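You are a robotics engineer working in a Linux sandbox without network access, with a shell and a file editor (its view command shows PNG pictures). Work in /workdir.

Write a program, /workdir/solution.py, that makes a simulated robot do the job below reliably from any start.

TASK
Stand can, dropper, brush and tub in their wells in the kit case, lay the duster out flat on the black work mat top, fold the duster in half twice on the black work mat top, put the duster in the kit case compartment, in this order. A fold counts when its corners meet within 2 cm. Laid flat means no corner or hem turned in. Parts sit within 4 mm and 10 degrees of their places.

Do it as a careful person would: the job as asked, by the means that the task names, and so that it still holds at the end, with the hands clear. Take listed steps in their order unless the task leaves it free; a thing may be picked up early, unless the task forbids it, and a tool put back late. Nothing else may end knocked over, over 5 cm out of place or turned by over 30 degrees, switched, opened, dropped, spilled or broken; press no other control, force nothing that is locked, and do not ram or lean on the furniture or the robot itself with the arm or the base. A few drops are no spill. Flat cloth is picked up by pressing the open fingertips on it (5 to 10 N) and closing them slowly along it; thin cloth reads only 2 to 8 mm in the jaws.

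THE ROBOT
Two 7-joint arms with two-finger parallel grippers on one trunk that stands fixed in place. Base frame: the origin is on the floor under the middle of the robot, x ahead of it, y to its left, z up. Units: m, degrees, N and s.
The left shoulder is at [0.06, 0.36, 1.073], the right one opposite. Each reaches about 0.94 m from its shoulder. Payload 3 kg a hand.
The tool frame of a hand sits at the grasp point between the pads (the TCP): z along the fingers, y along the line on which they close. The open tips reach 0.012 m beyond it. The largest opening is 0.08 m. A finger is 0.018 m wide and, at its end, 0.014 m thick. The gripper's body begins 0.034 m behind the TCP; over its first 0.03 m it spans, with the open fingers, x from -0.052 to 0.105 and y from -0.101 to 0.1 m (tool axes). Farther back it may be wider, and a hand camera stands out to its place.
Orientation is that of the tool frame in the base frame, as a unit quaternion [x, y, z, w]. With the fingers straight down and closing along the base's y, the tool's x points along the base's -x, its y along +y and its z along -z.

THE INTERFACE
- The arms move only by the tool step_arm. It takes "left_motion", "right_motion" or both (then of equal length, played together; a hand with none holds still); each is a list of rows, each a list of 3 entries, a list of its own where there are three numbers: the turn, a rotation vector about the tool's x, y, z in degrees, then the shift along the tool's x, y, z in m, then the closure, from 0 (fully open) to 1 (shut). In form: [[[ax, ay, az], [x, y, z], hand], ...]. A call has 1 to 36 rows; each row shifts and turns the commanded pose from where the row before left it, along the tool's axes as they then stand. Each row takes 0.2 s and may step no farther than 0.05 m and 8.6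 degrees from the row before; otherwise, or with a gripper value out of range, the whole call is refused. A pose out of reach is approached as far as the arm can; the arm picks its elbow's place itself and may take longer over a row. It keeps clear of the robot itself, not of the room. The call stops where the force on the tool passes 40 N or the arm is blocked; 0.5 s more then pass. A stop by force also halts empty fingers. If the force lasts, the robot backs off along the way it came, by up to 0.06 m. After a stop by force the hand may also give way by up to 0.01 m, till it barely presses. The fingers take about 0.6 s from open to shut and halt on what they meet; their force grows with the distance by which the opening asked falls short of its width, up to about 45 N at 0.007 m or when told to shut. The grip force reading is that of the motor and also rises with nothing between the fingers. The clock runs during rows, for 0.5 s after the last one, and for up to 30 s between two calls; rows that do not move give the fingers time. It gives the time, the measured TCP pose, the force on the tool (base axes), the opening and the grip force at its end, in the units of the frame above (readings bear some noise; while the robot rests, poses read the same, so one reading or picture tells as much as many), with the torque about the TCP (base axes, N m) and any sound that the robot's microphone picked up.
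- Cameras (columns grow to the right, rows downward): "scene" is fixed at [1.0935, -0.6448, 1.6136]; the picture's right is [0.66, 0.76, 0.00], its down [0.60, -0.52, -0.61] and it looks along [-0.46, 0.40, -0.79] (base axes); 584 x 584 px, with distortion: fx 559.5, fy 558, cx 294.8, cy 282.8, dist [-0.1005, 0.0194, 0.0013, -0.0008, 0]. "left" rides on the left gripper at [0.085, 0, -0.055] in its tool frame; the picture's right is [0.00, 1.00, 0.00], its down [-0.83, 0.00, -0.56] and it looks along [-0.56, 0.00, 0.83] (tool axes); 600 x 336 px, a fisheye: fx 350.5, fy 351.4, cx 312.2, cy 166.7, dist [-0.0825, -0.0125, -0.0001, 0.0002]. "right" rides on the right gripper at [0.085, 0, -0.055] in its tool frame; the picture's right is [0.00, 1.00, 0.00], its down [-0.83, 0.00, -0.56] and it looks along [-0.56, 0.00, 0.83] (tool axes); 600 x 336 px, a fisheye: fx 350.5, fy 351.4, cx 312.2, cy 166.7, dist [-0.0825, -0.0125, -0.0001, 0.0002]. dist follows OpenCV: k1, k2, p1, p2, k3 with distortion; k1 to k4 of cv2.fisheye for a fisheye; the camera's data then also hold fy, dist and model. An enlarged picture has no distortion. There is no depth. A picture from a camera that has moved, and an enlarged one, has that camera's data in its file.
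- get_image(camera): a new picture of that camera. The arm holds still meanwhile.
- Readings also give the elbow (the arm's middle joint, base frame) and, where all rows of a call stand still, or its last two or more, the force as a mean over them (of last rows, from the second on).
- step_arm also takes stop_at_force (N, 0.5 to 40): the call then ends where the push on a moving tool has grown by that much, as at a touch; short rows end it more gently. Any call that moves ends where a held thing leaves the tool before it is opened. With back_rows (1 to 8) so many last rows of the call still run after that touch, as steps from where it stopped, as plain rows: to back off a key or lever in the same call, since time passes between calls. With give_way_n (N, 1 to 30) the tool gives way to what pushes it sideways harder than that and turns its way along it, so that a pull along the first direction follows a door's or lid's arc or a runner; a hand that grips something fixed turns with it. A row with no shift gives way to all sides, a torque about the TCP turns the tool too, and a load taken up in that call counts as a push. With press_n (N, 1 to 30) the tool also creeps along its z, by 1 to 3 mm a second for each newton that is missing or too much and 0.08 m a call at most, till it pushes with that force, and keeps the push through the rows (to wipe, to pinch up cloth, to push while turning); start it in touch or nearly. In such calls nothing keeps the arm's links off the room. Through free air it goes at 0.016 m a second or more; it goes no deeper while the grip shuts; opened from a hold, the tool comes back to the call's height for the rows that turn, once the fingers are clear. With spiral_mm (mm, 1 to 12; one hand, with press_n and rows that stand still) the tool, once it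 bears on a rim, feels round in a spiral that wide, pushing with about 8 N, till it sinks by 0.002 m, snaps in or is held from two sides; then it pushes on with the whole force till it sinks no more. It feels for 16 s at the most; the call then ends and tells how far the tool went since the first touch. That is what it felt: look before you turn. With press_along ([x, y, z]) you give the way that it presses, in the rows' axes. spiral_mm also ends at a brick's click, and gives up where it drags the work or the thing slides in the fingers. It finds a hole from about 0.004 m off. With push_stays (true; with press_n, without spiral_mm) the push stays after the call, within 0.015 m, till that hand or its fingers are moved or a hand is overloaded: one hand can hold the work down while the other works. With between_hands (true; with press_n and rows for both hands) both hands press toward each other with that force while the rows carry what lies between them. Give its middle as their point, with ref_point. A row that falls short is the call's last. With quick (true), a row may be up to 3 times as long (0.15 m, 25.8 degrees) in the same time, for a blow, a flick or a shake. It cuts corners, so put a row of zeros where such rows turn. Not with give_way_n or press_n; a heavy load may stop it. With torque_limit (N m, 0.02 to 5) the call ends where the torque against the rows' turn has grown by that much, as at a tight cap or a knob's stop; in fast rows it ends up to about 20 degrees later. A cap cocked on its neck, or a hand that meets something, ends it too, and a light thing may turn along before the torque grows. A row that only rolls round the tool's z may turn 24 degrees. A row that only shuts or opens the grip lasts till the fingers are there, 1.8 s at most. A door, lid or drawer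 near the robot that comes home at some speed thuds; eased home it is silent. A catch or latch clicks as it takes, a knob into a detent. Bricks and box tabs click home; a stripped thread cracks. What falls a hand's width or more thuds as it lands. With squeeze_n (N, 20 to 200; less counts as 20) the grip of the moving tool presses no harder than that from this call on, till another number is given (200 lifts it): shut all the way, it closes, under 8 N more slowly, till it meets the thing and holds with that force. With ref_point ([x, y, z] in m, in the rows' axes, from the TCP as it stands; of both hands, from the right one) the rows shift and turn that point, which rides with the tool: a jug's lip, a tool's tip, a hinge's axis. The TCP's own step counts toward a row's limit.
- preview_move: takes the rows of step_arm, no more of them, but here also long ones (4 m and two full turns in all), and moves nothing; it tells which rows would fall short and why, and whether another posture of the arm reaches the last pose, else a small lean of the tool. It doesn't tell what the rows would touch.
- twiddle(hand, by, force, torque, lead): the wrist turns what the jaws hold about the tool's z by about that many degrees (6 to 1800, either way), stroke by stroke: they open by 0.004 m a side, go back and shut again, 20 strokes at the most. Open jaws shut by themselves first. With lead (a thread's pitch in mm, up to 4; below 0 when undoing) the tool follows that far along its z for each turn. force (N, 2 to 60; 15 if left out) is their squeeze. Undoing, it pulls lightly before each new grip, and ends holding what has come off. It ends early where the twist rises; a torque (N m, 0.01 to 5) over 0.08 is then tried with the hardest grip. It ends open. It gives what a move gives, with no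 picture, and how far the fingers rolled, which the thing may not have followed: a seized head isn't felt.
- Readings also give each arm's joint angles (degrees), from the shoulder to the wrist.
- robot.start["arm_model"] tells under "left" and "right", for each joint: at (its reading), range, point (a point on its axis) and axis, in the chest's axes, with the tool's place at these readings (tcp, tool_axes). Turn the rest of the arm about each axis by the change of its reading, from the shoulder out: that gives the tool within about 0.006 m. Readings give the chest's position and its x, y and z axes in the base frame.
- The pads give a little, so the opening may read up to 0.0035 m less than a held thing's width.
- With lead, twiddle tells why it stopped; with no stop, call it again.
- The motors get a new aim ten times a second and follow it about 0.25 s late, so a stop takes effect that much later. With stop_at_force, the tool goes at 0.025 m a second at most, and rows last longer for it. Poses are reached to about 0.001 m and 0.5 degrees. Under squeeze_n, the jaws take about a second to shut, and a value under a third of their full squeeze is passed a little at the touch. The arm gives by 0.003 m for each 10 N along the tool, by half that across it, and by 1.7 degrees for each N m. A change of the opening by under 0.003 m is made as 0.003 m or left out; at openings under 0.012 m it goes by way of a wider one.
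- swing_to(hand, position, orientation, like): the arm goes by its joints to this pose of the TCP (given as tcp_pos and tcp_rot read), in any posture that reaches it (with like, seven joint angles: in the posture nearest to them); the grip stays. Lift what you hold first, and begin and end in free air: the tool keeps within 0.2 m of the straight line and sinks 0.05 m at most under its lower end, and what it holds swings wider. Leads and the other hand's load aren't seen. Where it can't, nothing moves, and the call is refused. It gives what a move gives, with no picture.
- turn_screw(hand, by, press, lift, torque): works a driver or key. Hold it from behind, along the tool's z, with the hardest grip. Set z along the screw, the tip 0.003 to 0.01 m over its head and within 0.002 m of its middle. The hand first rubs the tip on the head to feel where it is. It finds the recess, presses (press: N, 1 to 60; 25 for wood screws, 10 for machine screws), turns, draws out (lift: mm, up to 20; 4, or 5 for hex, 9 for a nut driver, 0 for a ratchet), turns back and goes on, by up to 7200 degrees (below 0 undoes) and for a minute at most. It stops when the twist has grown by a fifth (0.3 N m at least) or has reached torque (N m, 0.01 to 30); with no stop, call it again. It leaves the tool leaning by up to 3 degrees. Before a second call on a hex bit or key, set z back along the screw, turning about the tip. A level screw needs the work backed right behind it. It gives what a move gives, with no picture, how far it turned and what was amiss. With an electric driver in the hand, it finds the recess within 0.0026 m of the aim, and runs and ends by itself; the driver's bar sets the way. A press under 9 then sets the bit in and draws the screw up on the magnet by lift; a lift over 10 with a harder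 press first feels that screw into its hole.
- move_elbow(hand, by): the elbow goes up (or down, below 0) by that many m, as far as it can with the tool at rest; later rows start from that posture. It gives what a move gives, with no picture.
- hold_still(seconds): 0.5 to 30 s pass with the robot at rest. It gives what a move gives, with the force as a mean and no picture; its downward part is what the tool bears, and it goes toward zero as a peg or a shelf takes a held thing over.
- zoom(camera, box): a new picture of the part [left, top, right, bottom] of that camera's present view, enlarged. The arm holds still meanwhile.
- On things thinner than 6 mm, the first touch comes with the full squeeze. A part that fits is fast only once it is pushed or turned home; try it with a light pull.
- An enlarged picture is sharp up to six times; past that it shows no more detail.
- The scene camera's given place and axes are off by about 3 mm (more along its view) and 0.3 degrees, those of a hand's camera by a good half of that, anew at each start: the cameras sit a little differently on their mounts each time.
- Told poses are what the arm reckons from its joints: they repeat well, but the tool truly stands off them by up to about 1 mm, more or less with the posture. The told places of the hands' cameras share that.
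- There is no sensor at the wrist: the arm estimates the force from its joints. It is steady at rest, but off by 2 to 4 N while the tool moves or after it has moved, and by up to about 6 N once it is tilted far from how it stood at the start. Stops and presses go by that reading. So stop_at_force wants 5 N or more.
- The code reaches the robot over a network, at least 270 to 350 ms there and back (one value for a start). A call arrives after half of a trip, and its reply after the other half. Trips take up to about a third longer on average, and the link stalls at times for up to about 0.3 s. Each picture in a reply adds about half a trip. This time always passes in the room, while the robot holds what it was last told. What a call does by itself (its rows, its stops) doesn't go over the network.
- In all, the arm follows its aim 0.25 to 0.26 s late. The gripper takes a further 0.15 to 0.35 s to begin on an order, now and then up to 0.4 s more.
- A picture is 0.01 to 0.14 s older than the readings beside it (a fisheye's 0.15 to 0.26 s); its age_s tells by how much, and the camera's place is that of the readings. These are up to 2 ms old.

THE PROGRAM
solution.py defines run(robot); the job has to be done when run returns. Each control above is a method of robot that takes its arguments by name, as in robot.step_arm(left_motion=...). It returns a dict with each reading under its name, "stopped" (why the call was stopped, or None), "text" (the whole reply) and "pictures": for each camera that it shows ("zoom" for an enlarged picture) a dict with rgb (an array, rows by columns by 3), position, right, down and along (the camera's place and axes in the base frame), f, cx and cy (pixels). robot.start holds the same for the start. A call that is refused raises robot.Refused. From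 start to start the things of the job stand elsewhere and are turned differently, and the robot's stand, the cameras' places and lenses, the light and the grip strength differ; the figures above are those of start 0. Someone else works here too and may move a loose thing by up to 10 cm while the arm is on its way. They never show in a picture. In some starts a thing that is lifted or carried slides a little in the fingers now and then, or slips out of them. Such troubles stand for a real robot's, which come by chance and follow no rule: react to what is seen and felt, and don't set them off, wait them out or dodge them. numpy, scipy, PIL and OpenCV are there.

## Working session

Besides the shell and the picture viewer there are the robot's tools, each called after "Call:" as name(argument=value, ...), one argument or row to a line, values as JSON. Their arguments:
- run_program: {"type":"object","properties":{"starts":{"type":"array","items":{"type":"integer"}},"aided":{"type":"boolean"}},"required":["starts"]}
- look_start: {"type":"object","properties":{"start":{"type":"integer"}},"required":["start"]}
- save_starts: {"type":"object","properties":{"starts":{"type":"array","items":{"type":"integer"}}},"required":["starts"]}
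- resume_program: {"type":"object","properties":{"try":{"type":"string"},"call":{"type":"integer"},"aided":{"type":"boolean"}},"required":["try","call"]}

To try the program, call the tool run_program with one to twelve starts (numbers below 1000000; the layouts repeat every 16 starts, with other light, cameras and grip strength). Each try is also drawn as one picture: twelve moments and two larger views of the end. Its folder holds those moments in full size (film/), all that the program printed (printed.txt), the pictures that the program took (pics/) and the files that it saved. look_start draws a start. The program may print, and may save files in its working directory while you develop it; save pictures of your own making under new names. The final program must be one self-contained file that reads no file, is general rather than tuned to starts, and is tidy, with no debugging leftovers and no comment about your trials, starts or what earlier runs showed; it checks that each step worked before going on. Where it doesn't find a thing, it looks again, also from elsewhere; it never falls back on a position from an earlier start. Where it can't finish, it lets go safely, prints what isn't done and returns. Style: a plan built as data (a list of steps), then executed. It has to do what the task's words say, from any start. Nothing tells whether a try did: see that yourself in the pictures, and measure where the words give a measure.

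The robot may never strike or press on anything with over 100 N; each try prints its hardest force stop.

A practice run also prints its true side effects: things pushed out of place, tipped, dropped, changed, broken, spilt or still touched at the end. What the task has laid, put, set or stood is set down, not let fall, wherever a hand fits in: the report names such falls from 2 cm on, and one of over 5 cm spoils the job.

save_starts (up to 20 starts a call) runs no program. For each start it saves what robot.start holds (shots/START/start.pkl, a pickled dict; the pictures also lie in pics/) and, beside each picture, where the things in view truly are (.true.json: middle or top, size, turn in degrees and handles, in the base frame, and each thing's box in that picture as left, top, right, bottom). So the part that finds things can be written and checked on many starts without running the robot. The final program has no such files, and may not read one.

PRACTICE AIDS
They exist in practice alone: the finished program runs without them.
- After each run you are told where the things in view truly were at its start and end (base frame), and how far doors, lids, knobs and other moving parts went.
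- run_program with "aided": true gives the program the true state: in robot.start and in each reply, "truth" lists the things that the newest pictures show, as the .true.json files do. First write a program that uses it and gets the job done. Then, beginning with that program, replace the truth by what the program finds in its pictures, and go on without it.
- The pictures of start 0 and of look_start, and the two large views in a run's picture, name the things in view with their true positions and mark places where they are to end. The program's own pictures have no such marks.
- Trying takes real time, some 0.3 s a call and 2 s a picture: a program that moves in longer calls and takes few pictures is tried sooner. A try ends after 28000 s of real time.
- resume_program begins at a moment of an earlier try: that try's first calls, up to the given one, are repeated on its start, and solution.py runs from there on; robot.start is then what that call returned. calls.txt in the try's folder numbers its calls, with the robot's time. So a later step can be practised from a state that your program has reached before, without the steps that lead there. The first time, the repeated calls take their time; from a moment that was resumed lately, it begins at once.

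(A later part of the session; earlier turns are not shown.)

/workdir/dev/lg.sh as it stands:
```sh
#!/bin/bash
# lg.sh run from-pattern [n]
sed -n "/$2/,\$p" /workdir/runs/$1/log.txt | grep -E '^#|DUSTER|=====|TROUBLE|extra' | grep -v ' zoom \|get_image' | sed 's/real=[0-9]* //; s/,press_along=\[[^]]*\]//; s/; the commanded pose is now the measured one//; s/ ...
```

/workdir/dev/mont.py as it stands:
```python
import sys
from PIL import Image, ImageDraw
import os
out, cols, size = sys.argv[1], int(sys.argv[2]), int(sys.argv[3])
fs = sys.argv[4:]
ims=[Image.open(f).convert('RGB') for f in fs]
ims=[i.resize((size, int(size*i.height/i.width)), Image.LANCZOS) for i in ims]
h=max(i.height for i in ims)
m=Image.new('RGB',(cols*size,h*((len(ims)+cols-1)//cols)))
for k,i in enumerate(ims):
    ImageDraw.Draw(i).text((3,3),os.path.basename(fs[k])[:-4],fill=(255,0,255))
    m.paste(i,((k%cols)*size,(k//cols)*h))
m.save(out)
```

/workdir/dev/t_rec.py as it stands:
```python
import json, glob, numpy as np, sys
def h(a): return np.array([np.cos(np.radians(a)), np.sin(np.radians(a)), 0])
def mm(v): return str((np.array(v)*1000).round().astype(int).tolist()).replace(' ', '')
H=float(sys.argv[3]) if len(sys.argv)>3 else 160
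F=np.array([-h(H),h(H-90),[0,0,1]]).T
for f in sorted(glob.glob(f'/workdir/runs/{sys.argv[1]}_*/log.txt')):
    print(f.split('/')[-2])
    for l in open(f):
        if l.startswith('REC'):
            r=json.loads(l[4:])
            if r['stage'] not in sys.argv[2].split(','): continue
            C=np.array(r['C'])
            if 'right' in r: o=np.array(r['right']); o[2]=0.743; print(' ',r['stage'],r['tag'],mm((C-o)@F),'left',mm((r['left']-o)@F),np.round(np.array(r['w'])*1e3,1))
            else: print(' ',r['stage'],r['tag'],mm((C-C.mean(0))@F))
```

```bash
cd /workdir && cat src/10_view.py src/20_find.py; ls runs | tail -20
```

```text
# ---------------------------------------------------------------- pictures

class View:
    """A picture with its camera. `mount` corrects the camera's seat: a turn, then a shift, in its own axes."""

    def __init__(self, picture, mount=None):
        self.picture = picture
        self.rgb = picture["rgb"].astype(np.float32)
        self.focal = np.array([picture["f"], picture.get("fy", picture["f"])], float)
        self.middle = np.array([picture["cx"], picture["cy"]], float)
        self.dist = picture.get("dist")
        self.fisheye = picture.get("model") == "fisheye"
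        self.seat(mount)

    def seat(self, mount):
        told = np.array([self.picture[k] for k in ("right", "down", "along")], float).T
        self.axes, self.origin = told, np.array(self.picture["position"], float)
        if mount is not None:
            self.axes = told @ Rotation.from_rotvec(mount[:3]).as_matrix()
            self.origin = self.origin + told @ mount[3:]

    def project(self, points):
        """Pixels of points (..., 3); far outside the picture for what the lens cannot see."""
        local = (np.asarray(points, float) - self.origin) @ self.axes
        flat = local[..., :2] / np.maximum(local[..., 2:], 1e-6)
        r2 = (flat ** 2).sum(-1, keepdims=True)
        k = self.dist
        if k is not None and self.fisheye:
            r = np.sqrt(r2) + 1e-12
            t = np.arctan(r)
            flat = flat * t * np.polyval([k[3], k[2], k[1], k[0], 1], t * t) / r
        elif k is not None:
            tangential = np.array([k[3], k[2]])
            flat = flat * (np.polyval([k[4], k[1], k[0], 1], r2) + 2 * (flat @ tangential)[..., None]) + r2 * tangential
        return np.where(r2 < (6.0 if self.fisheye else 2.0), self.middle + self.focal * flat, -1e4)

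    def shows(self, points, border=1):
        pixels = self.project(points)
        return ((pixels >= border) & (pixels <= np.array(self.rgb.shape[1::-1]) - 1 - border)).all(-1)

    def sample(self, points, image=None):
        """The picture (or a map of its size) at points; zero outside."""
        image = self.rgb if image is None else image
        pixels = self.project(points).astype(np.float32)
        listed = pixels.reshape(-1, 2)
        padded = np.resize(listed, (-(-len(listed) // 512), 512, 2))
        values = cv2.remap(image, padded, None, cv2.INTER_LINEAR)
        return values.reshape(-1, *image.shape[2:])[:len(listed)].reshape(pixels.shape[:-1] + image.shape[2:])


def grid(low, high, step, z):
    """Points of a level plane; the first index runs along x, the second along y."""
    x, y = np.meshgrid(*(np.arange(a, b, step) for a, b in zip(low, high)), indexing="ij")
    return np.stack([x, y, np.full_like(x, z)], -1)


def heading(degrees):
    return np.array([np.cos(np.radians(degrees)), np.sin(np.radians(degrees)), 0.0])


def unit(v):
    return v / max(np.linalg.norm(v), 1e-12)


def ramp(x, low, high):
    return np.clip((x - low) / (high - low), 0.0, 1.0)


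# Each colour is a box in (log red/green, log blue/green, log brightness).
COLOURS = {
    "red": ((0.42, 9), (-0.45, 9), (0, 9)),
    "blue": ((-9, -0.22), (0.16, 9), (0, 9)),
    "leaf": ((-9, -0.36), (-9, -0.15), (0, 9)),
    "wood": ((0.03, 0.38), (-0.62, -0.20), (3.5, 9)),
    "black": ((-0.12, 0.22), (-0.22, 0.04), (0, 4.1)),
    "label": ((-0.16, 0.14), (-0.18, 0.16), (4.1, 9)),
    "table": ((-0.34, -0.10), (-0.27, -0.02), (4.2, 9)),
    "mat": ((-0.15, 0.07), (-0.03, 0.20), (3.5, 4.65)),
    "yellow": ((0.0, 0.46), (-9, -0.30), (3.0, 9)),
}


def colour_map(view, colour):
    """How well each pixel fits a colour, from 0 to 1."""
    logs = np.log(cv2.GaussianBlur(view.rgb, (0, 0), 0.7) + 8)
    features = (logs[..., 0] - logs[..., 1], logs[..., 2] - logs[..., 1], logs.mean(-1))
    fit = np.ones(logs.shape[:2], np.float32)
    for value, (low, high), soft in zip(features, COLOURS[colour], (0.05, 0.05, 0.15)):
        fit *= ramp(value, low - soft, low + soft) * (1 - ramp(value, high - soft, high + soft))
    return fit


# ---------------------------------------------------------------- the case and the mat

@dataclass
class Frame:
    """A level frame on the table."""
    origin: np.ndarray
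    yaw: float

    def to_base(self, x, y, z):
        x, y = np.asarray(x)[..., None], np.asarray(y)[..., None]
        return np.r_[self.origin, z] + x * heading(self.yaw) + y * heading(self.yaw + 90)

    def from_base(self, points):
        offset = np.asarray(points)[..., :2] - self.origin
        return np.stack([offset @ heading(self.yaw)[:2], offset @ heading(self.yaw + 90)[:2]], -1)


def within(xy, box, margin=0.0):
    return ((xy >= np.add(box[0], margin)) & (xy <= np.subtract(box[1], margin))).all(-1)


def match_pattern(view, image, z, pattern, radius, yaws, step):
    """The frame at which a level pattern (values and mask over its own x, y) fits an image best, and the fit."""
    plane = grid(np.subtract(BENCH[0], 0.1), np.add(BENCH[1], 0.1), step, z)
    flat = view.sample(plane, image)
    cells = grid((-radius, -radius), (radius + step / 2, radius + step / 2), step, z)
    middle = len(cells) // 2
    best = (None, -1.0)
    for yaw in yaws:
        values, mask = pattern(Frame(np.zeros(2), yaw).from_base(cells))
        mask = (mask / mask.sum()).astype(np.float32)
        values = values - (values * mask).sum()
        values = (values / np.sqrt((values ** 2 * mask).sum()) * mask).astype(np.float32)
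        product, mean, square = (cv2.matchTemplate(a, b, cv2.TM_CCORR)
                                 for a, b in ((flat, values), (flat, mask), (flat ** 2, mask)))
        fit = product / np.sqrt(np.maximum(square - mean ** 2, 0) + 0.003)
        i, j = np.unravel_index(fit.argmax(), fit.shape)
        if fit[i, j] > best[1]:
            best = (Frame(plane[i + middle, j + middle, :2], float(yaw)), float(fit[i, j]))
    return best


def find_case(view):
    """The case, roughly, by its pale block with the four dark wells."""
    def pattern(xy):
        values = within(xy, CASE_BLOCK).astype(float)
        for part in PARTS:
            values[np.hypot(xy[..., 0], xy[..., 1] - part.well_y) < part.well_radius] = 0
        return values, within(xy, ((-0.075, -0.103), CASE_OUTLINE[1]))

    brightness = np.log(view.rgb.mean(-1) + 8)
    case, fit = match_pattern(view, brightness, CASE_BLOCK_Z, pattern, 0.132, range(-180, 180, 6), 0.003)
    return case if fit > 0.45 else None


def follow_case(view, case):
    """The case, roughly, by its outline on the green table, whatever it holds."""
    def pattern(xy):
        xy = xy + middle
        return within(xy, CASE_OUTLINE).astype(float), within(xy, CASE_OUTLINE, -0.025) & ~within(xy, CASE_OUTLINE, 0.03)

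    middle = np.mean(CASE_OUTLINE, 0)
    found, fit = match_pattern(view, -colour_map(view, "table"), CASE_RIM_Z, pattern, 0.201,
                               case.yaw + np.arange(-30, 31, 2), 0.003)
    return replace(found, origin=found.to_base(*-middle, 0)[:2]) if fit > 0.6 else None


def find_mat(view):
    """The mat, roughly: a dark square on the green table."""
    def pattern(xy):
        size = np.abs(xy).max(-1)
        return (size < MAT_SIDE / 2).astype(float), (size < MAT_SIDE / 2 + 0.02) & (size > MAT_SIDE / 2 - 0.04)

    darkness = colour_map(view, "mat") - colour_map(view, "table")
    mat, fit = match_pattern(view, darkness, MAT_Z, pattern, 0.272, range(-45, 45, 3), 0.004)
    return mat if fit > 0.5 else None


def edge_offsets(view, points, normals, span, rising=False):
    """How far along each normal the clearest edge lies, and its strength (zero where none is seen)."""
    offsets = np.linspace(-span, span, 61)
    lines = points[:, None] + normals[:, None] * offsets[:, None]
    slope = ndimage.gaussian_filter1d(np.sqrt(view.sample(lines)), 0.0004 / (span / 30), axis=1, order=1,
                                      mode="nearest") / (span / 30) * 0.001
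    strength = slope.sum(-1) / np.sqrt(3) if rising else np.linalg.norm(slope, axis=-1)
    peak = (strength * (1 - 0.5 * (offsets / span) ** 2)).argmax(1)
    seen = view.shows(lines).all(1) & (peak > 1) & (peak < len(offsets) - 2)
    return offsets[peak], np.where(seen, strength[np.arange(len(points)), peak], 0.0)


def fit_wells(views, case, wells=PARTS, mount=None):
    """Fit the case to the wells' rims; without a known mount, fit the camera's seat as well."""
    around = np.array([heading(a) for a in range(0, 360, 6)])
    start = np.r_[case.origin, np.radians(case.yaw), CASE_BLOCK_Z, np.zeros(6) if mount is None else mount]
    spread = np.r_[0.1, 0.1, 0.5 if mount is None else 0.1, 0.002, np.repeat([0.003, 0.002], 3) * (1 if mount is None else 1e-3)]

    def centres(x):
        for view in views:
            view.seat(x[4:])
        return Frame(x[:2], np.degrees(x[2])).to_base(np.zeros(len(wells)), [p.well_y for p in wells], x[3])

    def misfit(scaled):
        x = start + scaled * spread
        middles, errors = centres(x), [np.tile(scaled, 150)]
        for view, k, local in rays:
            ray = local @ view.axes.T
            hits = view.origin + ray * (x[3] - view.origin[2]) / ray[:, 2:]
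            errors.append((np.linalg.norm(hits - middles[k], axis=1) - wells[k].well_radius) / 0.0005)
        return np.concatenate(errors)

    scaled = np.zeros(len(start))
    for span in (0.007, 0.004, 0.002):
        middles, rays = centres(start + scaled * spread), []
        for view in views:
            for k, part in enumerate(wells):
                rim = middles[k] + around * part.well_radius
                offset, strength = edge_offsets(view, rim, around, span, rising=True)
                rays.append((view, k, ((rim + around * offset[:, None] - view.origin) @ view.axes)[strength > 0.3]))
        scaled = least_squares(misfit, scaled, loss="soft_l1" if span > 0.005 else "cauchy").x
    x = start + scaled * spread
    on_rim = (np.abs(misfit(scaled)[150 * len(start):]) < 1).sum() / (len(around) * len(views) * len(wells))
    return Frame(x[:2], np.degrees(x[2])), x[4:], on_rim


# ---------------------------------------------------------------- the parts

def stands(axis):
    return axis[2] > 0.9


def part_maps(view, part):
    return {colour: colour_map(view, colour) for colour in {band[2] for band in part.bands}}


def part_scores(view, maps, part, feet, axis):
    """How well the part's colours fit the picture with its foot at each of `feet`, from 0 to 1."""
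    sight = view.origin - feet - axis * part.height / 2
    sight /= np.linalg.norm(sight, axis=1, keepdims=True)
    steep = sight @ axis
    facing = sight - steep[:, None] * axis
    facing /= np.linalg.norm(facing, axis=1, keepdims=True) + 1e-9
    side = np.cross(axis, facing)

    def points(heights, radii, angles):
        h, r, a = (v.reshape(-1, 1) for v in np.broadcast_arrays(heights, radii, np.radians(angles)))
        return feet[:, None] + h * axis + r * (np.cos(a) * facing[:, None] + np.sin(a) * side[:, None])

    top = part.rings[-1][1]
    patches = [(part.bands[-1][2], points(part.height, 0.7 * top, np.arange(0, 360, 60)),
                points(part.height, top + 0.005, [120, 180, 240]), np.pi * top ** 2 * np.maximum(steep, 0))]
    for low, high, colour in part.bands:
        heights = np.linspace(low, high, 3)[:, None]
        radii = part.radius_at(heights)
        patches.append((colour, points(heights, radii, [-55, -20, 20, 55]), points(heights, radii + 0.005, [-90, 90]),
                        2 * radii.mean() * (high - low) * np.sqrt(1 - steep ** 2)))
    logs, total = 0.0, 1e-9
    for colour, skin, beside, area in patches:
        fit = view.sample(skin, maps[colour]).mean(1)
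        if colour == "label":
            fit = ramp(fit, -0.1, 0.7)
        fit = fit * (1 - (0.3 if colour == "label" else 0.9) * view.sample(beside, maps[colour]).mean(1))
        logs = logs + np.sqrt(area) * np.log(fit + 0.03)
        total = total + np.sqrt(area)
    return np.exp(logs / total)


def find_part(view, part, ground, lying=False):
    """The foot and axis of the part where it stands, or lies, on one of the ground's points; None if unseen."""
    maps = part_maps(view, part)
    marks = [((low + high) / 2, cv2.dilate(maps[colour], np.ones((5, 5), np.uint8)))
             for low, high, colour in part.bands if colour != "label"]
    if lying:
        ground = ground + part.radius * UP
        ground = ground[view.sample(ground, marks[0][1]) > 0.2]
    best = (0.5, None)
    for axis in [heading(a) for a in range(0, 360, 8)] if lying else [UP]:
        feet = ground - axis * marks[0][0] * lying
        for height, nearby in marks:
            if len(feet):
                facing = view.origin - feet
                facing -= np.outer(facing @ axis, axis)
                facing /= np.linalg.norm(facing, axis=1, keepdims=True) + 1e-9
                feet = feet[view.sample(feet + axis * height + facing * part.radius_at(height), nearby) > 0.2]
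        if len(feet):
            feet = feet[::len(feet) // (1000 if lying else 8000) + 1]
            scores = part_scores(view, maps, part, feet, axis)
            close = (scores >= 0.93 * scores.max()) & (np.linalg.norm(feet - feet[scores.argmax()], axis=1) < 0.01)
            best = max(best, (scores.max(), (feet[close].mean(0), axis)), key=lambda found: found[0])
    return best[1]


def part_outline(view, part, foot, axis, heights):
    """Points of the part's visible rings and sides between two heights, with the directions across them."""
    facing = view.origin - foot
    facing = unit(facing - facing @ axis * axis)
    side = np.cross(axis, facing)
    points, tangents = [], []
    for height, radius in part.rings:
        top_seen = height == part.height and (view.origin - foot) @ axis > height
        for a in np.radians(np.arange(-174, 180, 12) if top_seen else np.arange(-66, 67, 12)):
            points.append(foot + height * axis + radius * (np.cos(a) * facing + np.sin(a) * side))
            tangents.append(np.cos(a) * side - np.sin(a) * facing)
    distance = (view.origin - foot) @ facing
    for height in np.arange(0.003, part.height - 0.003, 0.002):
        radius = part.radius_at(height)
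        lean = radius / distance
        for sign in (-1, 1):
            points.append(foot + height * axis + radius * (lean * facing + sign * np.sqrt(1 - lean ** 2) * side))
            tangents.append(axis)
    points = np.array(points)
    normals = np.cross(tangents, points - view.origin)
    kept = np.abs((points - foot) @ axis - np.mean(heights)) <= np.ptp(heights) / 2 + 1e-6
    return points[kept], (normals / np.linalg.norm(normals, axis=1, keepdims=True))[kept]


def fit_part(view, part, foot, axis, shift, lean, heights=(0, 1), spans=(0.004, 0.002, 0.001)):
    """Refine a part's foot and axis by its edges. `shift` and `lean` tell how far they may be off."""
    first_foot, first_axis = foot, axis
    stiffness = 1 / np.r_[shift, [lean] * 3]
    for span in spans:
        points, normals = part_outline(view, part, foot, axis, heights)
        offset, strength = edge_offsets(view, points, normals, span)
        pivot = foot + axis * part.grip_height
        moved = np.r_[pivot - first_foot - first_axis * part.grip_height, np.cross(first_axis, axis)]
        rows = np.c_[normals, np.cross(points - pivot, normals)]
        change = np.zeros(6)
        for scale in span * np.array([1, 0.5, 0.25, 0.2, 0.2]):
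            weight = ramp(strength, 0.2, 1.2) / (1 + ((rows @ change - offset) / scale) ** 2) / 0.001 ** 2
            change = np.linalg.solve(rows.T * weight @ rows + np.diag(stiffness ** 2),
                                     rows.T * weight @ offset - stiffness ** 2 * moved)
        axis = Rotation.from_rotvec(change[3:]).apply(axis)
        foot = pivot + change[:3] - axis * part.grip_height
    on_edge = (np.abs(rows @ change - offset) < 0.0005) & (strength > 0.3)
    return foot, axis, on_edge.sum() / max(view.shows(points).sum(), 30)


def find_fallen_part(view, part, ground):
    """As `find_part` for a part that may stand or lie: its edges tell which."""
    fits = []
    for lying in (False, True):
        spot = find_part(view, part, ground, lying)
        if spot:
            for shift, lean in ((0.01, 0.01 + 0.15 * lying), (0.003, 0.1)):
                *spot, quality = fit_part(view, part, *spot, (shift, shift, 0.0005), lean)
            fits.append((quality, tuple(spot)))
    quality, spot = max(fits, key=lambda fit: fit[0], default=(0, None))
    return spot if quality > 0.55 else None


def fills_well(view, part, well):
    """Whether the part's colours show above its well."""
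    above = replace(part, bands=tuple(band for band in part.bands if band[0] > CASE_BLOCK_Z - CASE_FLOOR_Z))
    feet = grid(well[:2] - 0.006, well[:2] + 0.007, 0.002, well[2]).reshape(-1, 3)
    return part_scores(view, part_maps(view, above), above, feet, UP).max() > 0.5


def sits_at(view, part, well):
    """Whether the part's edges show it upright and all the way down in its well."""
    foot, axis, quality = fit_part(view, part, well, UP, (0.002, 0.002, 0.004), 0.05, (0.029, 1))
    off = foot + axis * part.height / 2 - well - UP * part.height / 2
    return quality > 0.45 and np.linalg.norm(off[:2]) < 0.006 and off[2] < 0.008 and axis[2] > np.cos(np.radians(8))
032_start20
032_start24
032_start36
032_start4
032_start40
032_start52
032_start56
032_start8
033_start20
033_start24
033_start36
033_start4
033_start40
033_start8
034_start20
034_start24
034_start36
034_start4
034_start40
034_start8
```

```bash
cd /workdir && for s in 4 8 20 24 36 40; do echo == $s; cat runs/034_start$s/printed.txt | cut -c1-200; done; bash dev/lg.sh 034_start4 'fold 2' 20; python3 dev/t_rec.py 034 f2; ls runs/034_start4 runs/034_start4/pics
```

```text
== 4
{'f2': 11, 'sweep2': 0.0, 'lean2': (22, 22)}
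flat [268,268,265,262] [266,266,263,262] 8.4@17/2.4@18 2.6@17/2.4@16
taut 0.991 [270,269,264,264] [-139,149] [121,-122]
f1 [7,1] [0,0] 0.499 2.4@14/2.4@16
FAIL Trouble('the left arm fell short') 8.4@24/5.3@24
== 8
{'f2': 11, 'sweep2': 0.0, 'lean2': (25, 17)}
flat [262,271,266,267] [261,269,265,265] 2.0@42/2.2@35 2.5@30/2.2@35
taut 0.997 [270,270,266,265] [-146,146] [127,-113]
f1 [7,2] [1,4] 0.498 2.2@37/2.0@44
f2 [[-5,9],[6,21],[-2,-41],[1,11]] 63 0.257 3.0@44/4.5@44
end [[-8,6],[12,9],[-1,-19],[-5,6]] 31 0.266 0.771 4.7@4
== 20
{'f2': 7, 'sweep2': 0.02, 'lean2': (22, 22)}
flat [262,269,267,267] [260,268,265,265] 2.3@31/2.2@37 2.3@37/2.2@37
taut 0.998 [270,271,266,265] [-143,147] [131,-112]
f1 [5,4] [4,3] 0.5 2.3@38/2.2@37
f2 [[-17,19],[11,9],[7,-38],[0,10]] 62 0.272 3.6@38/3.8@37
end [[-13,23],[19,3],[-6,-33],[-1,6]] 57 0.285 0.764 8.5@28
== 24
{'f2': 11, 'sweep2': 0.0, 'lean2': (22, 22)}
flat [269,268,266,263] [267,267,264,262] 2.2@39/2.2@31 2.4@25/2.4@24
taut 0.993 [270,270,266,264] [-148,147] [124,-114]
f1 [5,1] [2,2] 0.499 2.2@29/2.1@39
f2 [[-4,2],[-2,2],[6,-7],[0,3]] 14 0.253 3.7@39/4.6@40
end [[-3,2],[2,8],[3,-4],[-1,-6]] 13 0.256 0.768 6.9@22
== 36
{'f2': 11, 'sweep2': 0.02, 'lean2': (25, 17)}
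flat [267,268,267,264] [263,264,265,260] 2.2@39/2.2@30 2.5@25/2.2@39
taut 0.981 [270,269,266,265] [-147,149] [123,-114]
f1 [9,1] [2,1] 0.489 2.2@29/2.2@31
FAIL Trouble('the right arm fell short') 2.8@31/4.2@39
== 40
{'f2': 11, 'sweep2': 0.02, 'lean2': (22, 22)}
flat [264,269,266,264] [262,267,264,264] 2.4@24/2.4@26 2.4@22/2.4@29
taut 0.988 [270,270,266,264] [-138,147] [125,-123]
f1 [3,2] [2,2] 0.498 2.4@32/2.1@26
FAIL Trouble('the left arm fell short') 4.5@32/8.4@28
===== fold 2
#40 t=117.6 l27,r27   | l [.6361,-.1154,.7841] F[.3,-1.0,.6] w.0787 g.0 | r [.742,-.1516,.7824] F[1.1,-1.8,-2.0] w.0799 g.0
#41 t=119.3 l4,r4,stop_at_force=7   | l [.6361,-.1129,.7604] F[-.5,-.1,.8] w.0787 g.0 | r [.7417,-.154,.7613] F[.0,.3,.4] w.0799 g.1
#42 t=128.3 l23,r23,press_n=11   | l [.6379,-.1148,.7578] F[.7,2.3,12.0] w.0084 g23.8 | r [.7434,-.1538,.7591] F[.0,-1.4,1.9] w.0053 g23.9
#43 t=129.7 l2,r2   | l [.6356,-.1138,.7907] F[-.3,.3,.5] w.0082 g23.4 | r [.7413,-.1539,.7915] F[-.6,-.5,-1.1] w.005 g23.8
    log('===== fold 2'); D.stage = 'f2'; D.fold_again(); o = D.look(); C = dus('fold2')[order]; rec(stage='f2',tag='done',C=C,Q=o.corners())
034_start20
  f2 lift [[-7,100,0],[20,-94,0],[26,-85,1],[2,95,0]] left [-113,2,51] [3.4 3.6]
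  f2 hang [[-17,8,12],[13,-8,20],[14,-34,37],[0,26,25]] left [-113,1,145] [3.4 3.6]
  f2 laid [[-16,119,2],[12,109,4],[6,61,0],[1,111,2]] left [-113,-1,22] [3.6 3.6]
  f2 done [[-17,19,0],[11,9,2],[7,-38,-2],[0,10,-1]]
034_start24
  f2 lift [[-1,89,0],[6,-90,0],[9,-90,2],[3,90,0]] left [-114,-1,56] [3.7 4.6]
  f2 hang [[-1,5,22],[-2,-14,22],[3,-26,28],[-4,18,25]] left [-113,0,146] [3.7 4.6]
  f2 laid [[0,110,3],[0,110,2],[7,102,0],[2,112,4]] left [-112,0,23] [3.9 4.6]
  f2 done [[-4,2,1],[-2,2,0],[6,-7,-2],[0,3,2]]
034_start36
034_start4
034_start40
034_start8
  f2 lift [[11,82,0],[26,-95,0],[28,-88,1],[17,84,0]] left [-113,0,48] [3.  4.5]
  f2 hang [[12,9,36],[20,-10,22],[7,-34,36],[17,9,38]] left [-114,-1,145] [3.  4.5]
  f2 laid [[11,97,2],[19,108,0],[14,48,0],[16,99,2]] left [-112,-2,22] [3.  4.5]
  f2 done [[-5,9,1],[6,21,-1],[-2,-41,-1],[1,11,1]]
runs/034_start4:
calls.txt
film
film.png
log.txt
pics
printed.txt
solution.py

runs/034_start4/pics:
000_left.json
000_left.png
000_right.json
000_right.png
000_scene.json
000_scene.png
004_zoom.json
004_zoom.png
018_zoom.json
018_zoom.png
034_zoom.json
034_zoom.png
043_zoom.json
043_zoom.png
056_zoom.json
056_zoom.png
```

```bash
cd /workdir && ls runs/034_start20/pics/*.png runs/034_start20/film; python3 dev/mont.py /tmp/m.png 3 600 $(for s in 20 8 24; do ls runs/034_start$s/pics/*_right.png | sed -n '2,4p'; done)
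```

```text
runs/034_start20/pics/000_left.png
runs/034_start20/pics/000_right.png
runs/034_start20/pics/000_scene.png
runs/034_start20/pics/004_zoom.png
runs/034_start20/pics/018_zoom.png
runs/034_start20/pics/035_zoom.png
runs/034_start20/pics/043_zoom.png
runs/034_start20/pics/056_zoom.png
runs/034_start20/pics/063_right.png
runs/034_start20/pics/065_right.png
runs/034_start20/pics/069_right.png
runs/034_start20/pics/074_zoom.png
runs/034_start20/pics/080_right.png
runs/034_start20/pics/084_zoom.png

runs/034_start20/film:
00_0s.png
01_11s.png
02_24s.png
03_41s.png
04_52s.png
05_66s.png
06_92s.png
07_107s.png
08_123s.png
09_150s.png
10_170s.png
11_185s.png
```

View /tmp/m.png

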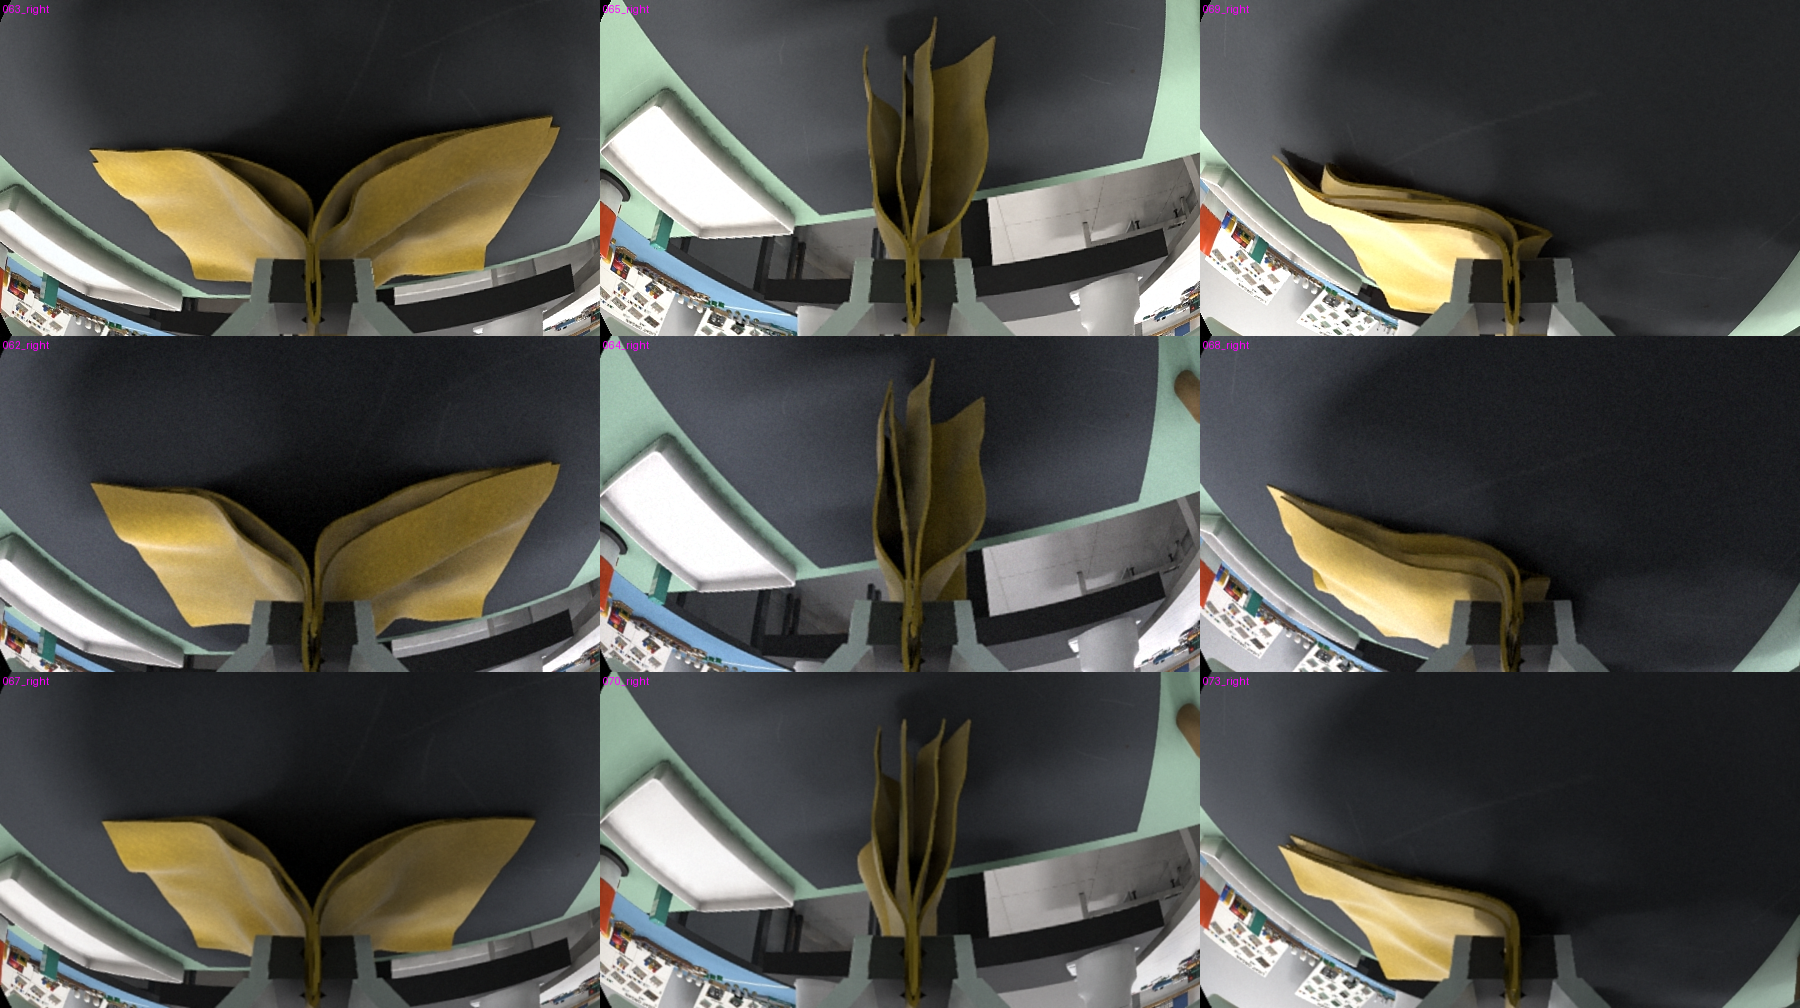

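```bash
cd /workdir && for d in $(ls runs | cut -c1-3 | uniq | sed -n '8,40p'); do r=$(ls -d runs/${d}_* | head -1); m=''; for f in dev/x_*.py; do if diff -q <(tail -n 12 $f) <(tail -n 12 $r/solution.py) >/dev/null; then m="$m $f"; fi; done; echo "$d $(ls -d runs/${d}_* | wc -l) $m"; done; cat dev/x_c4.py | cut -c1-220
```

```text
009 1 
010 6  dev/x_c1.py
011 4  dev/x_c2.py
012 4  dev/x_c3.py
014 4  dev/x_c4.py
015 4 
016 4  dev/x_c5.py
017 1  dev/x_m1.py
018 1 
019 4  dev/x_c6.py
020 4 
021 4 
022 4 
023 2 
024 2 
025 4  dev/x_r1.py
026 2 
027 2  dev/x_r2.py
028 6  dev/x_w1.py
029 1  dev/x_l1.py
030 1  dev/x_q1.py
031 1  dev/x_q1.py
032 8  dev/x_q2.py
033 6 
034 6  dev/x_w2.py
def cloth(b, V):
    arms = b.arms; M = np.array(TRUTH['black work mat top']['top']); x0 = M[0]-0.168
    gap, lap = V['pinch']; e = (gap+lap)*0.707
    def corners(C, k):
        inward = {'left': heading(-45), 'right': heading(45)}
        g, l = gap + 0.005*k, lap + 0.004*k
        return {h: Pose(np.r_[c[:2], 0.7575] + inward[h]*(l+g/2), y, (0,0), g) for h, c, y in (('left', C[0], -135), ('right', C[1], 135))}, inward
    def go(pairs, **kw): return arms.play({h: [p[h] for p in pairs] for h in pairs[0]}, **kw)
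    C = dish_to_mat(b)
    log('===== pass 2')
    B = grab2(b, corners)
    half = 0.133 - e + 0.002
    def pair(x, z, lean, turn, y=M[1]): return {'left': Pose(P3(x, y+half, z), -90-turn, (lean,0)), 'right': Pose(P3(x, y-half, z), 90+turn, (lean,0))}
    go([{h: p.shifted([0.01,0,0.04]) for h, p in B.items()}], step=0.02)
    far = x0+0.30; near = far-0.266+e; L = 0.266-e
    go([pair(x0+0.12, 0.92, 10, 0), pair(far, 1.02, 35, 0)], step=0.035)
    snap(b, 'hang', ('scene',), P3(0.85, M[1], 0.88))
    go([pair(far, 0.755+L, 35, 0), pair(far-0.36*L, 0.76+0.68*L, 20, 0), pair(far-0.7*L, 0.76+0.36*L, 5, 15), pair(near, 0.76+0.06*L, 0, 45), pair(near-0.008, V['zrel'], 0, 45)], step=0.02)
    release(b, {'left': heading(135), 'right': heading(-135)}, gap+0.006, 0.0)
    C = snap(b, 'flat', ('scene',))
    print(V, 'flat', TRUTH['duster']['lies_open'], C.tolist())
    log('===== fold 1')
    if V['f1'] == 'mid':
        def mids(C, k):
            g = V['g1'] + 0.006*k
            return {'left': Pose(np.r_[(C[0][:2]+C[3][:2])/2 + [0,-V['in1']], 0.7575], -90, (0,0), g), 'right': Pose(np.r_[(C[1][:2]+C[2][:2])/2 + [0,V['in1']], 0.7575], 90, (0,0), g)}, None
        B = grab2(b, mids)
        xm = (B['left'].at[0]+B['right'].at[0])/2; L = 0.133 - V['g1']/2
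        def at(dx, z, lean=0): return {h: Pose(P3(xm+dx, p.at[1], z), p.yaw, (lean,0)) for h, p in B.items()}
        go([at(0, 0.80), at(0.02, 0.755+L+0.025, 15)], step=0.02)
        snap(b, 'hang1', ('scene',), P3(xm, M[1], 0.82), 0.17)
        go([at(0.01, 0.755+L, 15), at(-0.35*L, 0.76+0.68*L, 15), at(-0.7*L, 0.76+0.36*L, 15), at(-L-0.005, 0.77, 15), at(-L-0.012, 0.761, 15)], step=0.015)
        snap(b, 'laid1', ('right',))
        release(b, {'left': heading(180), 'right': heading(180)}, 0.03, 0)
    else:
        B = grab2(b, corners)
        x = (B['left'].at[0] + B['right'].at[0])/2; y = (B['left'].at[1] + B['right'].at[1])/2
        R = 0.133 - e
        go([pair(x+0.005, 0.80, 0, 30, y), pair(x, 0.755+R, 0, 0, y)], step=0.02)
        C = snap(b, 'lifted', ('scene',))
        T = {'left': Pose(np.r_[C[3][:2] - heading(45)[:2]*(gap+lap), 0.765], -45, (10,-10)), 'right': Pose(np.r_[C[2][:2] - heading(-45)[:2]*(gap+lap), 0.765], 45, (10,10))}
        A = dict(arms.pose)
        def arc(p, t, k): return replace(p.toward(t, np.sin(k)), at=np.r_[p.at[:2] + (t.at[:2]-p.at[:2])*np.sin(k), t.at[2] + (p.at[2]-t.at[2])*np.cos(k)*0.9])
        go([{h: arc(A[h], T[h], k) for h in A} for k in np.radians([20, 40, 60, 75, 90])], step=0.015)
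        snap(b, 'laid1', ('right',))
        release(b, {'left': heading(45), 'right': heading(-45)}, 0.03, V['sweep'])
    C = snap(b, 'fold1', ('scene',))
    print('fold1', (C[0]-C[3]).round(3), (C[1]-C[2]).round(3), TRUTH['duster']['lies_open'])
    log('===== fold 2')
    b.travel('left', PARKED['left'])
    side = -1 if V['f1'] == 'mid' else -1
    def middle(C, k):
        c = C.mean(0); g = V['g2'] + 0.008*k
        return {'right': Pose(P3(c[0] + side*V['back'], c[1], 0.759), 0, (0,0), g)}, None
    p = grab2(b, middle)['right']; L = 0.133 - V['g2']/2
    def at(dy, z, lean=0): return {'right': Pose(P3(p.at[0], p.at[1]+dy, z), 0, (0,lean))}
    go([at(0, 0.80), at(0.02, 0.755+L+0.025, 15)], step=0.02)
    snap(b, 'hang2', ('scene',), p.at + 0.07*UP, 0.14)
    go([at(0.01, 0.755+L, 15), at(-0.35*L, 0.76+0.68*L, 15), at(-0.7*L, 0.76+0.36*L, 15), at(-L-0.005, 0.772, 15), at(-L-0.012, 0.764, 15)], step=0.015)
    snap(b, 'laid2', ('right',))
    release(b, {'right': heading(-90)}, 0.03, 0)
    C = snap(b, 'fold2', ('right', 'scene'))
    print('fold2', (C - C.mean(0)).round(3).tolist(), TRUTH['duster']['lies_open'])
VAR = {4: dict(pinch=(0.03,0.008), zrel=0.757, f1='mid', g1=0.034, in1=0.012, g2=0.04, back=0.066),
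       8: dict(pinch=(0.03,0.010), zrel=0.760, f1='mid', g1=0.044, in1=0.03, g2=0.05, back=0.09),
       20: dict(pinch=(0.03,0.008), zrel=0.757, f1='corner', sweep=0.0, g2=0.04, back=0.066),
       24: dict(pinch=(0.034,0.008), zrel=0.760, f1='corner', sweep=0.035, g2=0.05, back=0.045)}
def run(robot):
    b = Bench(Spy(robot)); V = VAR[which(robot)]
    try:
        fresh(b); cloth(b, V)
    except Exception as e:
        log(traceback.format_exc()); print('FAIL', repr(e))
```

```bash
cd /workdir && for r in 014 015 016 019 020 021 022; do for d in runs/${r}_*; do echo "$d: $(grep -E 'fold2|f2|FAIL' $d/printed.txt | cut -c1-150 | tr '\n' ' ')"; done; done; sed -n '/fold 2/,$p' dev/x_c6.py | cut -c1-230; cat runs/029*/printed.txt | cut -c1-200 | head -20; cat dev/x_l1.py | cut -c1-200
```

```text
runs/014_start20: fold2 [[-0.1, -0.07, 0.007], [0.037, -0.023, 0.002], [0.115, 0.005, -0.003], [-0.053, 0.089, -0.006]] 0.38 
runs/014_start24: fold2 [[0.035, 0.004, 0.0], [-0.023, -0.029, -0.001], [0.005, 0.011, -0.001], [-0.017, 0.014, 0.001]] 0.26 
runs/014_start4: fold2 [[0.045, 0.007, -0.001], [-0.031, -0.022, -0.001], [0.005, -0.003, -0.001], [-0.019, 0.018, 0.004]] 0.29 
runs/014_start8: fold2 [[-0.019, 0.044, -0.002], [0.02, -0.037, -0.002], [0.005, -0.038, -0.002], [-0.006, 0.03, 0.006]] 0.26 
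runs/015_start20: 
runs/015_start24: 
runs/015_start4: 
runs/015_start8: 
runs/016_start20: 
runs/016_start24: 
runs/016_start4: 
runs/016_start8: 
runs/019_start20: fold2 [[13.0, 3.0, -1.0], [-7.0, -12.0, -1.0], [-12.0, 22.0, -1.0], [5.0, -14.0, 2.0]] max 0.04 0.26 
runs/019_start24: FAIL Trouble('the left arm fell short') 
runs/019_start4: fold2 [[20.0, 25.0, 1.0], [-11.0, 41.0, -0.0], [-14.0, -34.0, -0.0], [6.0, -32.0, -0.0]] max 0.075 0.3 
runs/019_start8: fold2 [[12.0, 1.0, 0.0], [-10.0, 9.0, 0.0], [-11.0, 4.0, 0.0], [10.0, -13.0, 0.0]] max 0.03 0.27 
runs/020_start13: FAIL Trouble('the dropper does not go into its well') 
runs/020_start17: FAIL Trouble('the left arm fell short') 
runs/020_start4: 
runs/020_start8: 
runs/021_start13: FAIL Trouble('gave up') 
runs/021_start2: FAIL Trouble('gave up') 
runs/021_start6: FAIL Trouble('gave up') 
runs/021_start8: FAIL Trouble('gave up') 
runs/022_start13: 
runs/022_start2: 
runs/022_start6: FAIL Trouble('gave up') 
runs/022_start8: 
    log('===== fold 2'); C = dus()[order]
    eL, eR = (C[0]+C[3])/2, (C[1]+C[2])/2; v = unit((eL-eR)*[1,1,0]); a = np.degrees(np.arctan2(v[1], v[0])); u = heading(a+90); g = V['g2']
    c = (eL+eR)/2 + u*0.062; z = touch_z(V['l2']) + 0.001
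    G = {'left': Pose(np.r_[(c+u*V['half'])[:2], z], a-90, -u[:2]*V['l2'], g), 'right': Pose(np.r_[(c-u*V['half'])[:2], z], a+90, u[:2]*V['l2'], g)}
    B = pinch_at(b, G, app={'left': heading(110)*0.1, 'right': heading(-70)*0.05})
    C = dus('pinched')[order]; print('widths', [b.arms.width(h) for h in B])
    L = 0.133-g/2; d = -v
    drape(b, B, L, c + d*(L-0.065), 0, d, V['lean2'], 0.764)
    b.eyes.look('left')
    release(b, {h: d for h in B}, V['open'], 0)
    b.arms.play({'left': [b.arms.pose['left'].shifted(heading(120)*0.1)]})
    C = top(b, 'fold2')[order]; F = np.array([-d, u, UP]).T
    print('fold2', ((C-C.mean(0))@F*1000).round().tolist(), 'max', max(np.linalg.norm(p-q) for p in C for q in C).round(3), TRUTH['duster']['lies_open'])
    return C.mean(0) + u*0.128 + d*0.128, a+135
def stow(b, V, tip, a):
    log('===== stow'); g = V['g3']; out = heading(a); z = 0.763
    B = pinch_at(b, {'right': Pose(np.r_[(tip-out*(V['lap3']+g/2))[:2], z], a-90, (0,0), g)}, {'right': -out})
    b.eyes.look('right'); print('width', b.arms.width('right'))
    K = np.array(TRUTH['kit case compartment']['top']); L = 0.185-g-V['lap3']; d = heading(225)
    drape(b, B, L, K + d*(L-0.09), 225-a, d, 0, 0.766, via=[1.04])
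    release(b, {'right': d}, g*0.8, 0)
    C = top(b, 'end', K)
    print('end', ((C-C.mean(0))*1000).round().tolist(), 'max', max(np.linalg.norm(p-q) for p in C for q in C).round(3), TRUTH['duster']['lies_open'])
D = dict(pinch=(0.04,0.010), g1=0.05, in1=0.02, lean=12, open=0.03, g2=0.05, l2=20, half=0.045, lean2=10, g3=0.045, lap3=0.012)
VAR = {4: {}, 8: dict(g1=0.04, g2=0.04), 20: dict(g1=0.06, g2=0.06, g3=0.055), 24: dict(in1=0.035, lean=0, lean2=0, lap3=0.02)}
def run(robot):
    b = Bench(Spy(robot)); V = {**D, **VAR[which(robot)]}
    try:
        fresh(b); dish_to_mat(b, away=True); spread(b, V); order = fold1(b, V); stow(b, V, *fold2(b, V, order))
    except Exception as e:
        log(traceback.format_exc()); print('FAIL', repr(e))
0.06 13 0.5 [30,-42,-39,16] 3.7@43
0.04 7 0.3 [7,-17,-15,-15] 0.0@24
0.06 7 0.7 [9,-27,-25,13] 8.3@44
0.04 13 0.5 [13,-20,-15,10] 4.0@44
0.06 13 0.3 [19,-31,-25,-11] 3.0@44
0.04 7 0.7 [-1,-16,-10,-1] 3.5@33
0.06 7 0.5 [21,-37,-37,20] 5.5@44
0.04 13 0.3 [6,3,2,-3] 2.2@41
0.06 13 0.7 [1,-19,-19,-3] 5.5@44
0.04 7 0.5 [14,-21,-20,3] 3.2@44
0.06 7 0.3 [14,-20,-21,-4] 3.5@44
0.04 13 0.7 [-2,-9,-8,1] 4.3@36
def run(robot):
    b = Bench(Spy(robot)); D = Duster(b); watch(D); H = D.hands; A = b.arms; fresh(b); H.check_hold = lambda: None
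    try:
        VS = [(0.04, 7), (0.06, 7), (0.04, 13), (0.06, 13)]; k0 = RNG.integers(4)
        for k in range(12):
            gap, f = VS[(k+k0) % 4]; s = [0.5, 0.3, 0.7][k % 3]
            o = D.look(); C0 = dus('before'); c = o.corners(330); toward = unit(c[2]-c[3]); across = np.cross(toward, UP)
            p = c[3] + s*(c[2]-c[3]); near = np.abs((o.rim-p)@toward) < 0.02; p = p + across*(((o.rim-p)@across)[near & ((o.rim-p)@across < 0.05)].max() + 0.018)
            N = {'right': nip('right', p, bearing(toward), 150, gap, 20*across[:2], TOUCH_Z+0.001)}
            H.pinch(N, force=f); b.eyes.look('right'); C1 = dus('pinched'); g = A.pose['right']
            A.play({'right': [g.shifted(0.035*UP)]}, step=0.012); b.eyes.look('right'); dus('lifted')
            say(D, gap, f, s, mm((C1-C0)@toward))
            A.play({'right': [g.shifted(0.002*UP)]}, step=0.012)
            H.press({'right': [g.opened(w) for w in [0,0,0,*np.arange(0.008, gap+0.012, 0.005)]]}, 7)
            A.play({'right': [A.pose['right'].shifted(z*UP) for z in (0.02, 0.1)]})
    except Exception as e:
        log(traceback.format_exc()); say(D, 'FAIL', repr(e)[:150])
```

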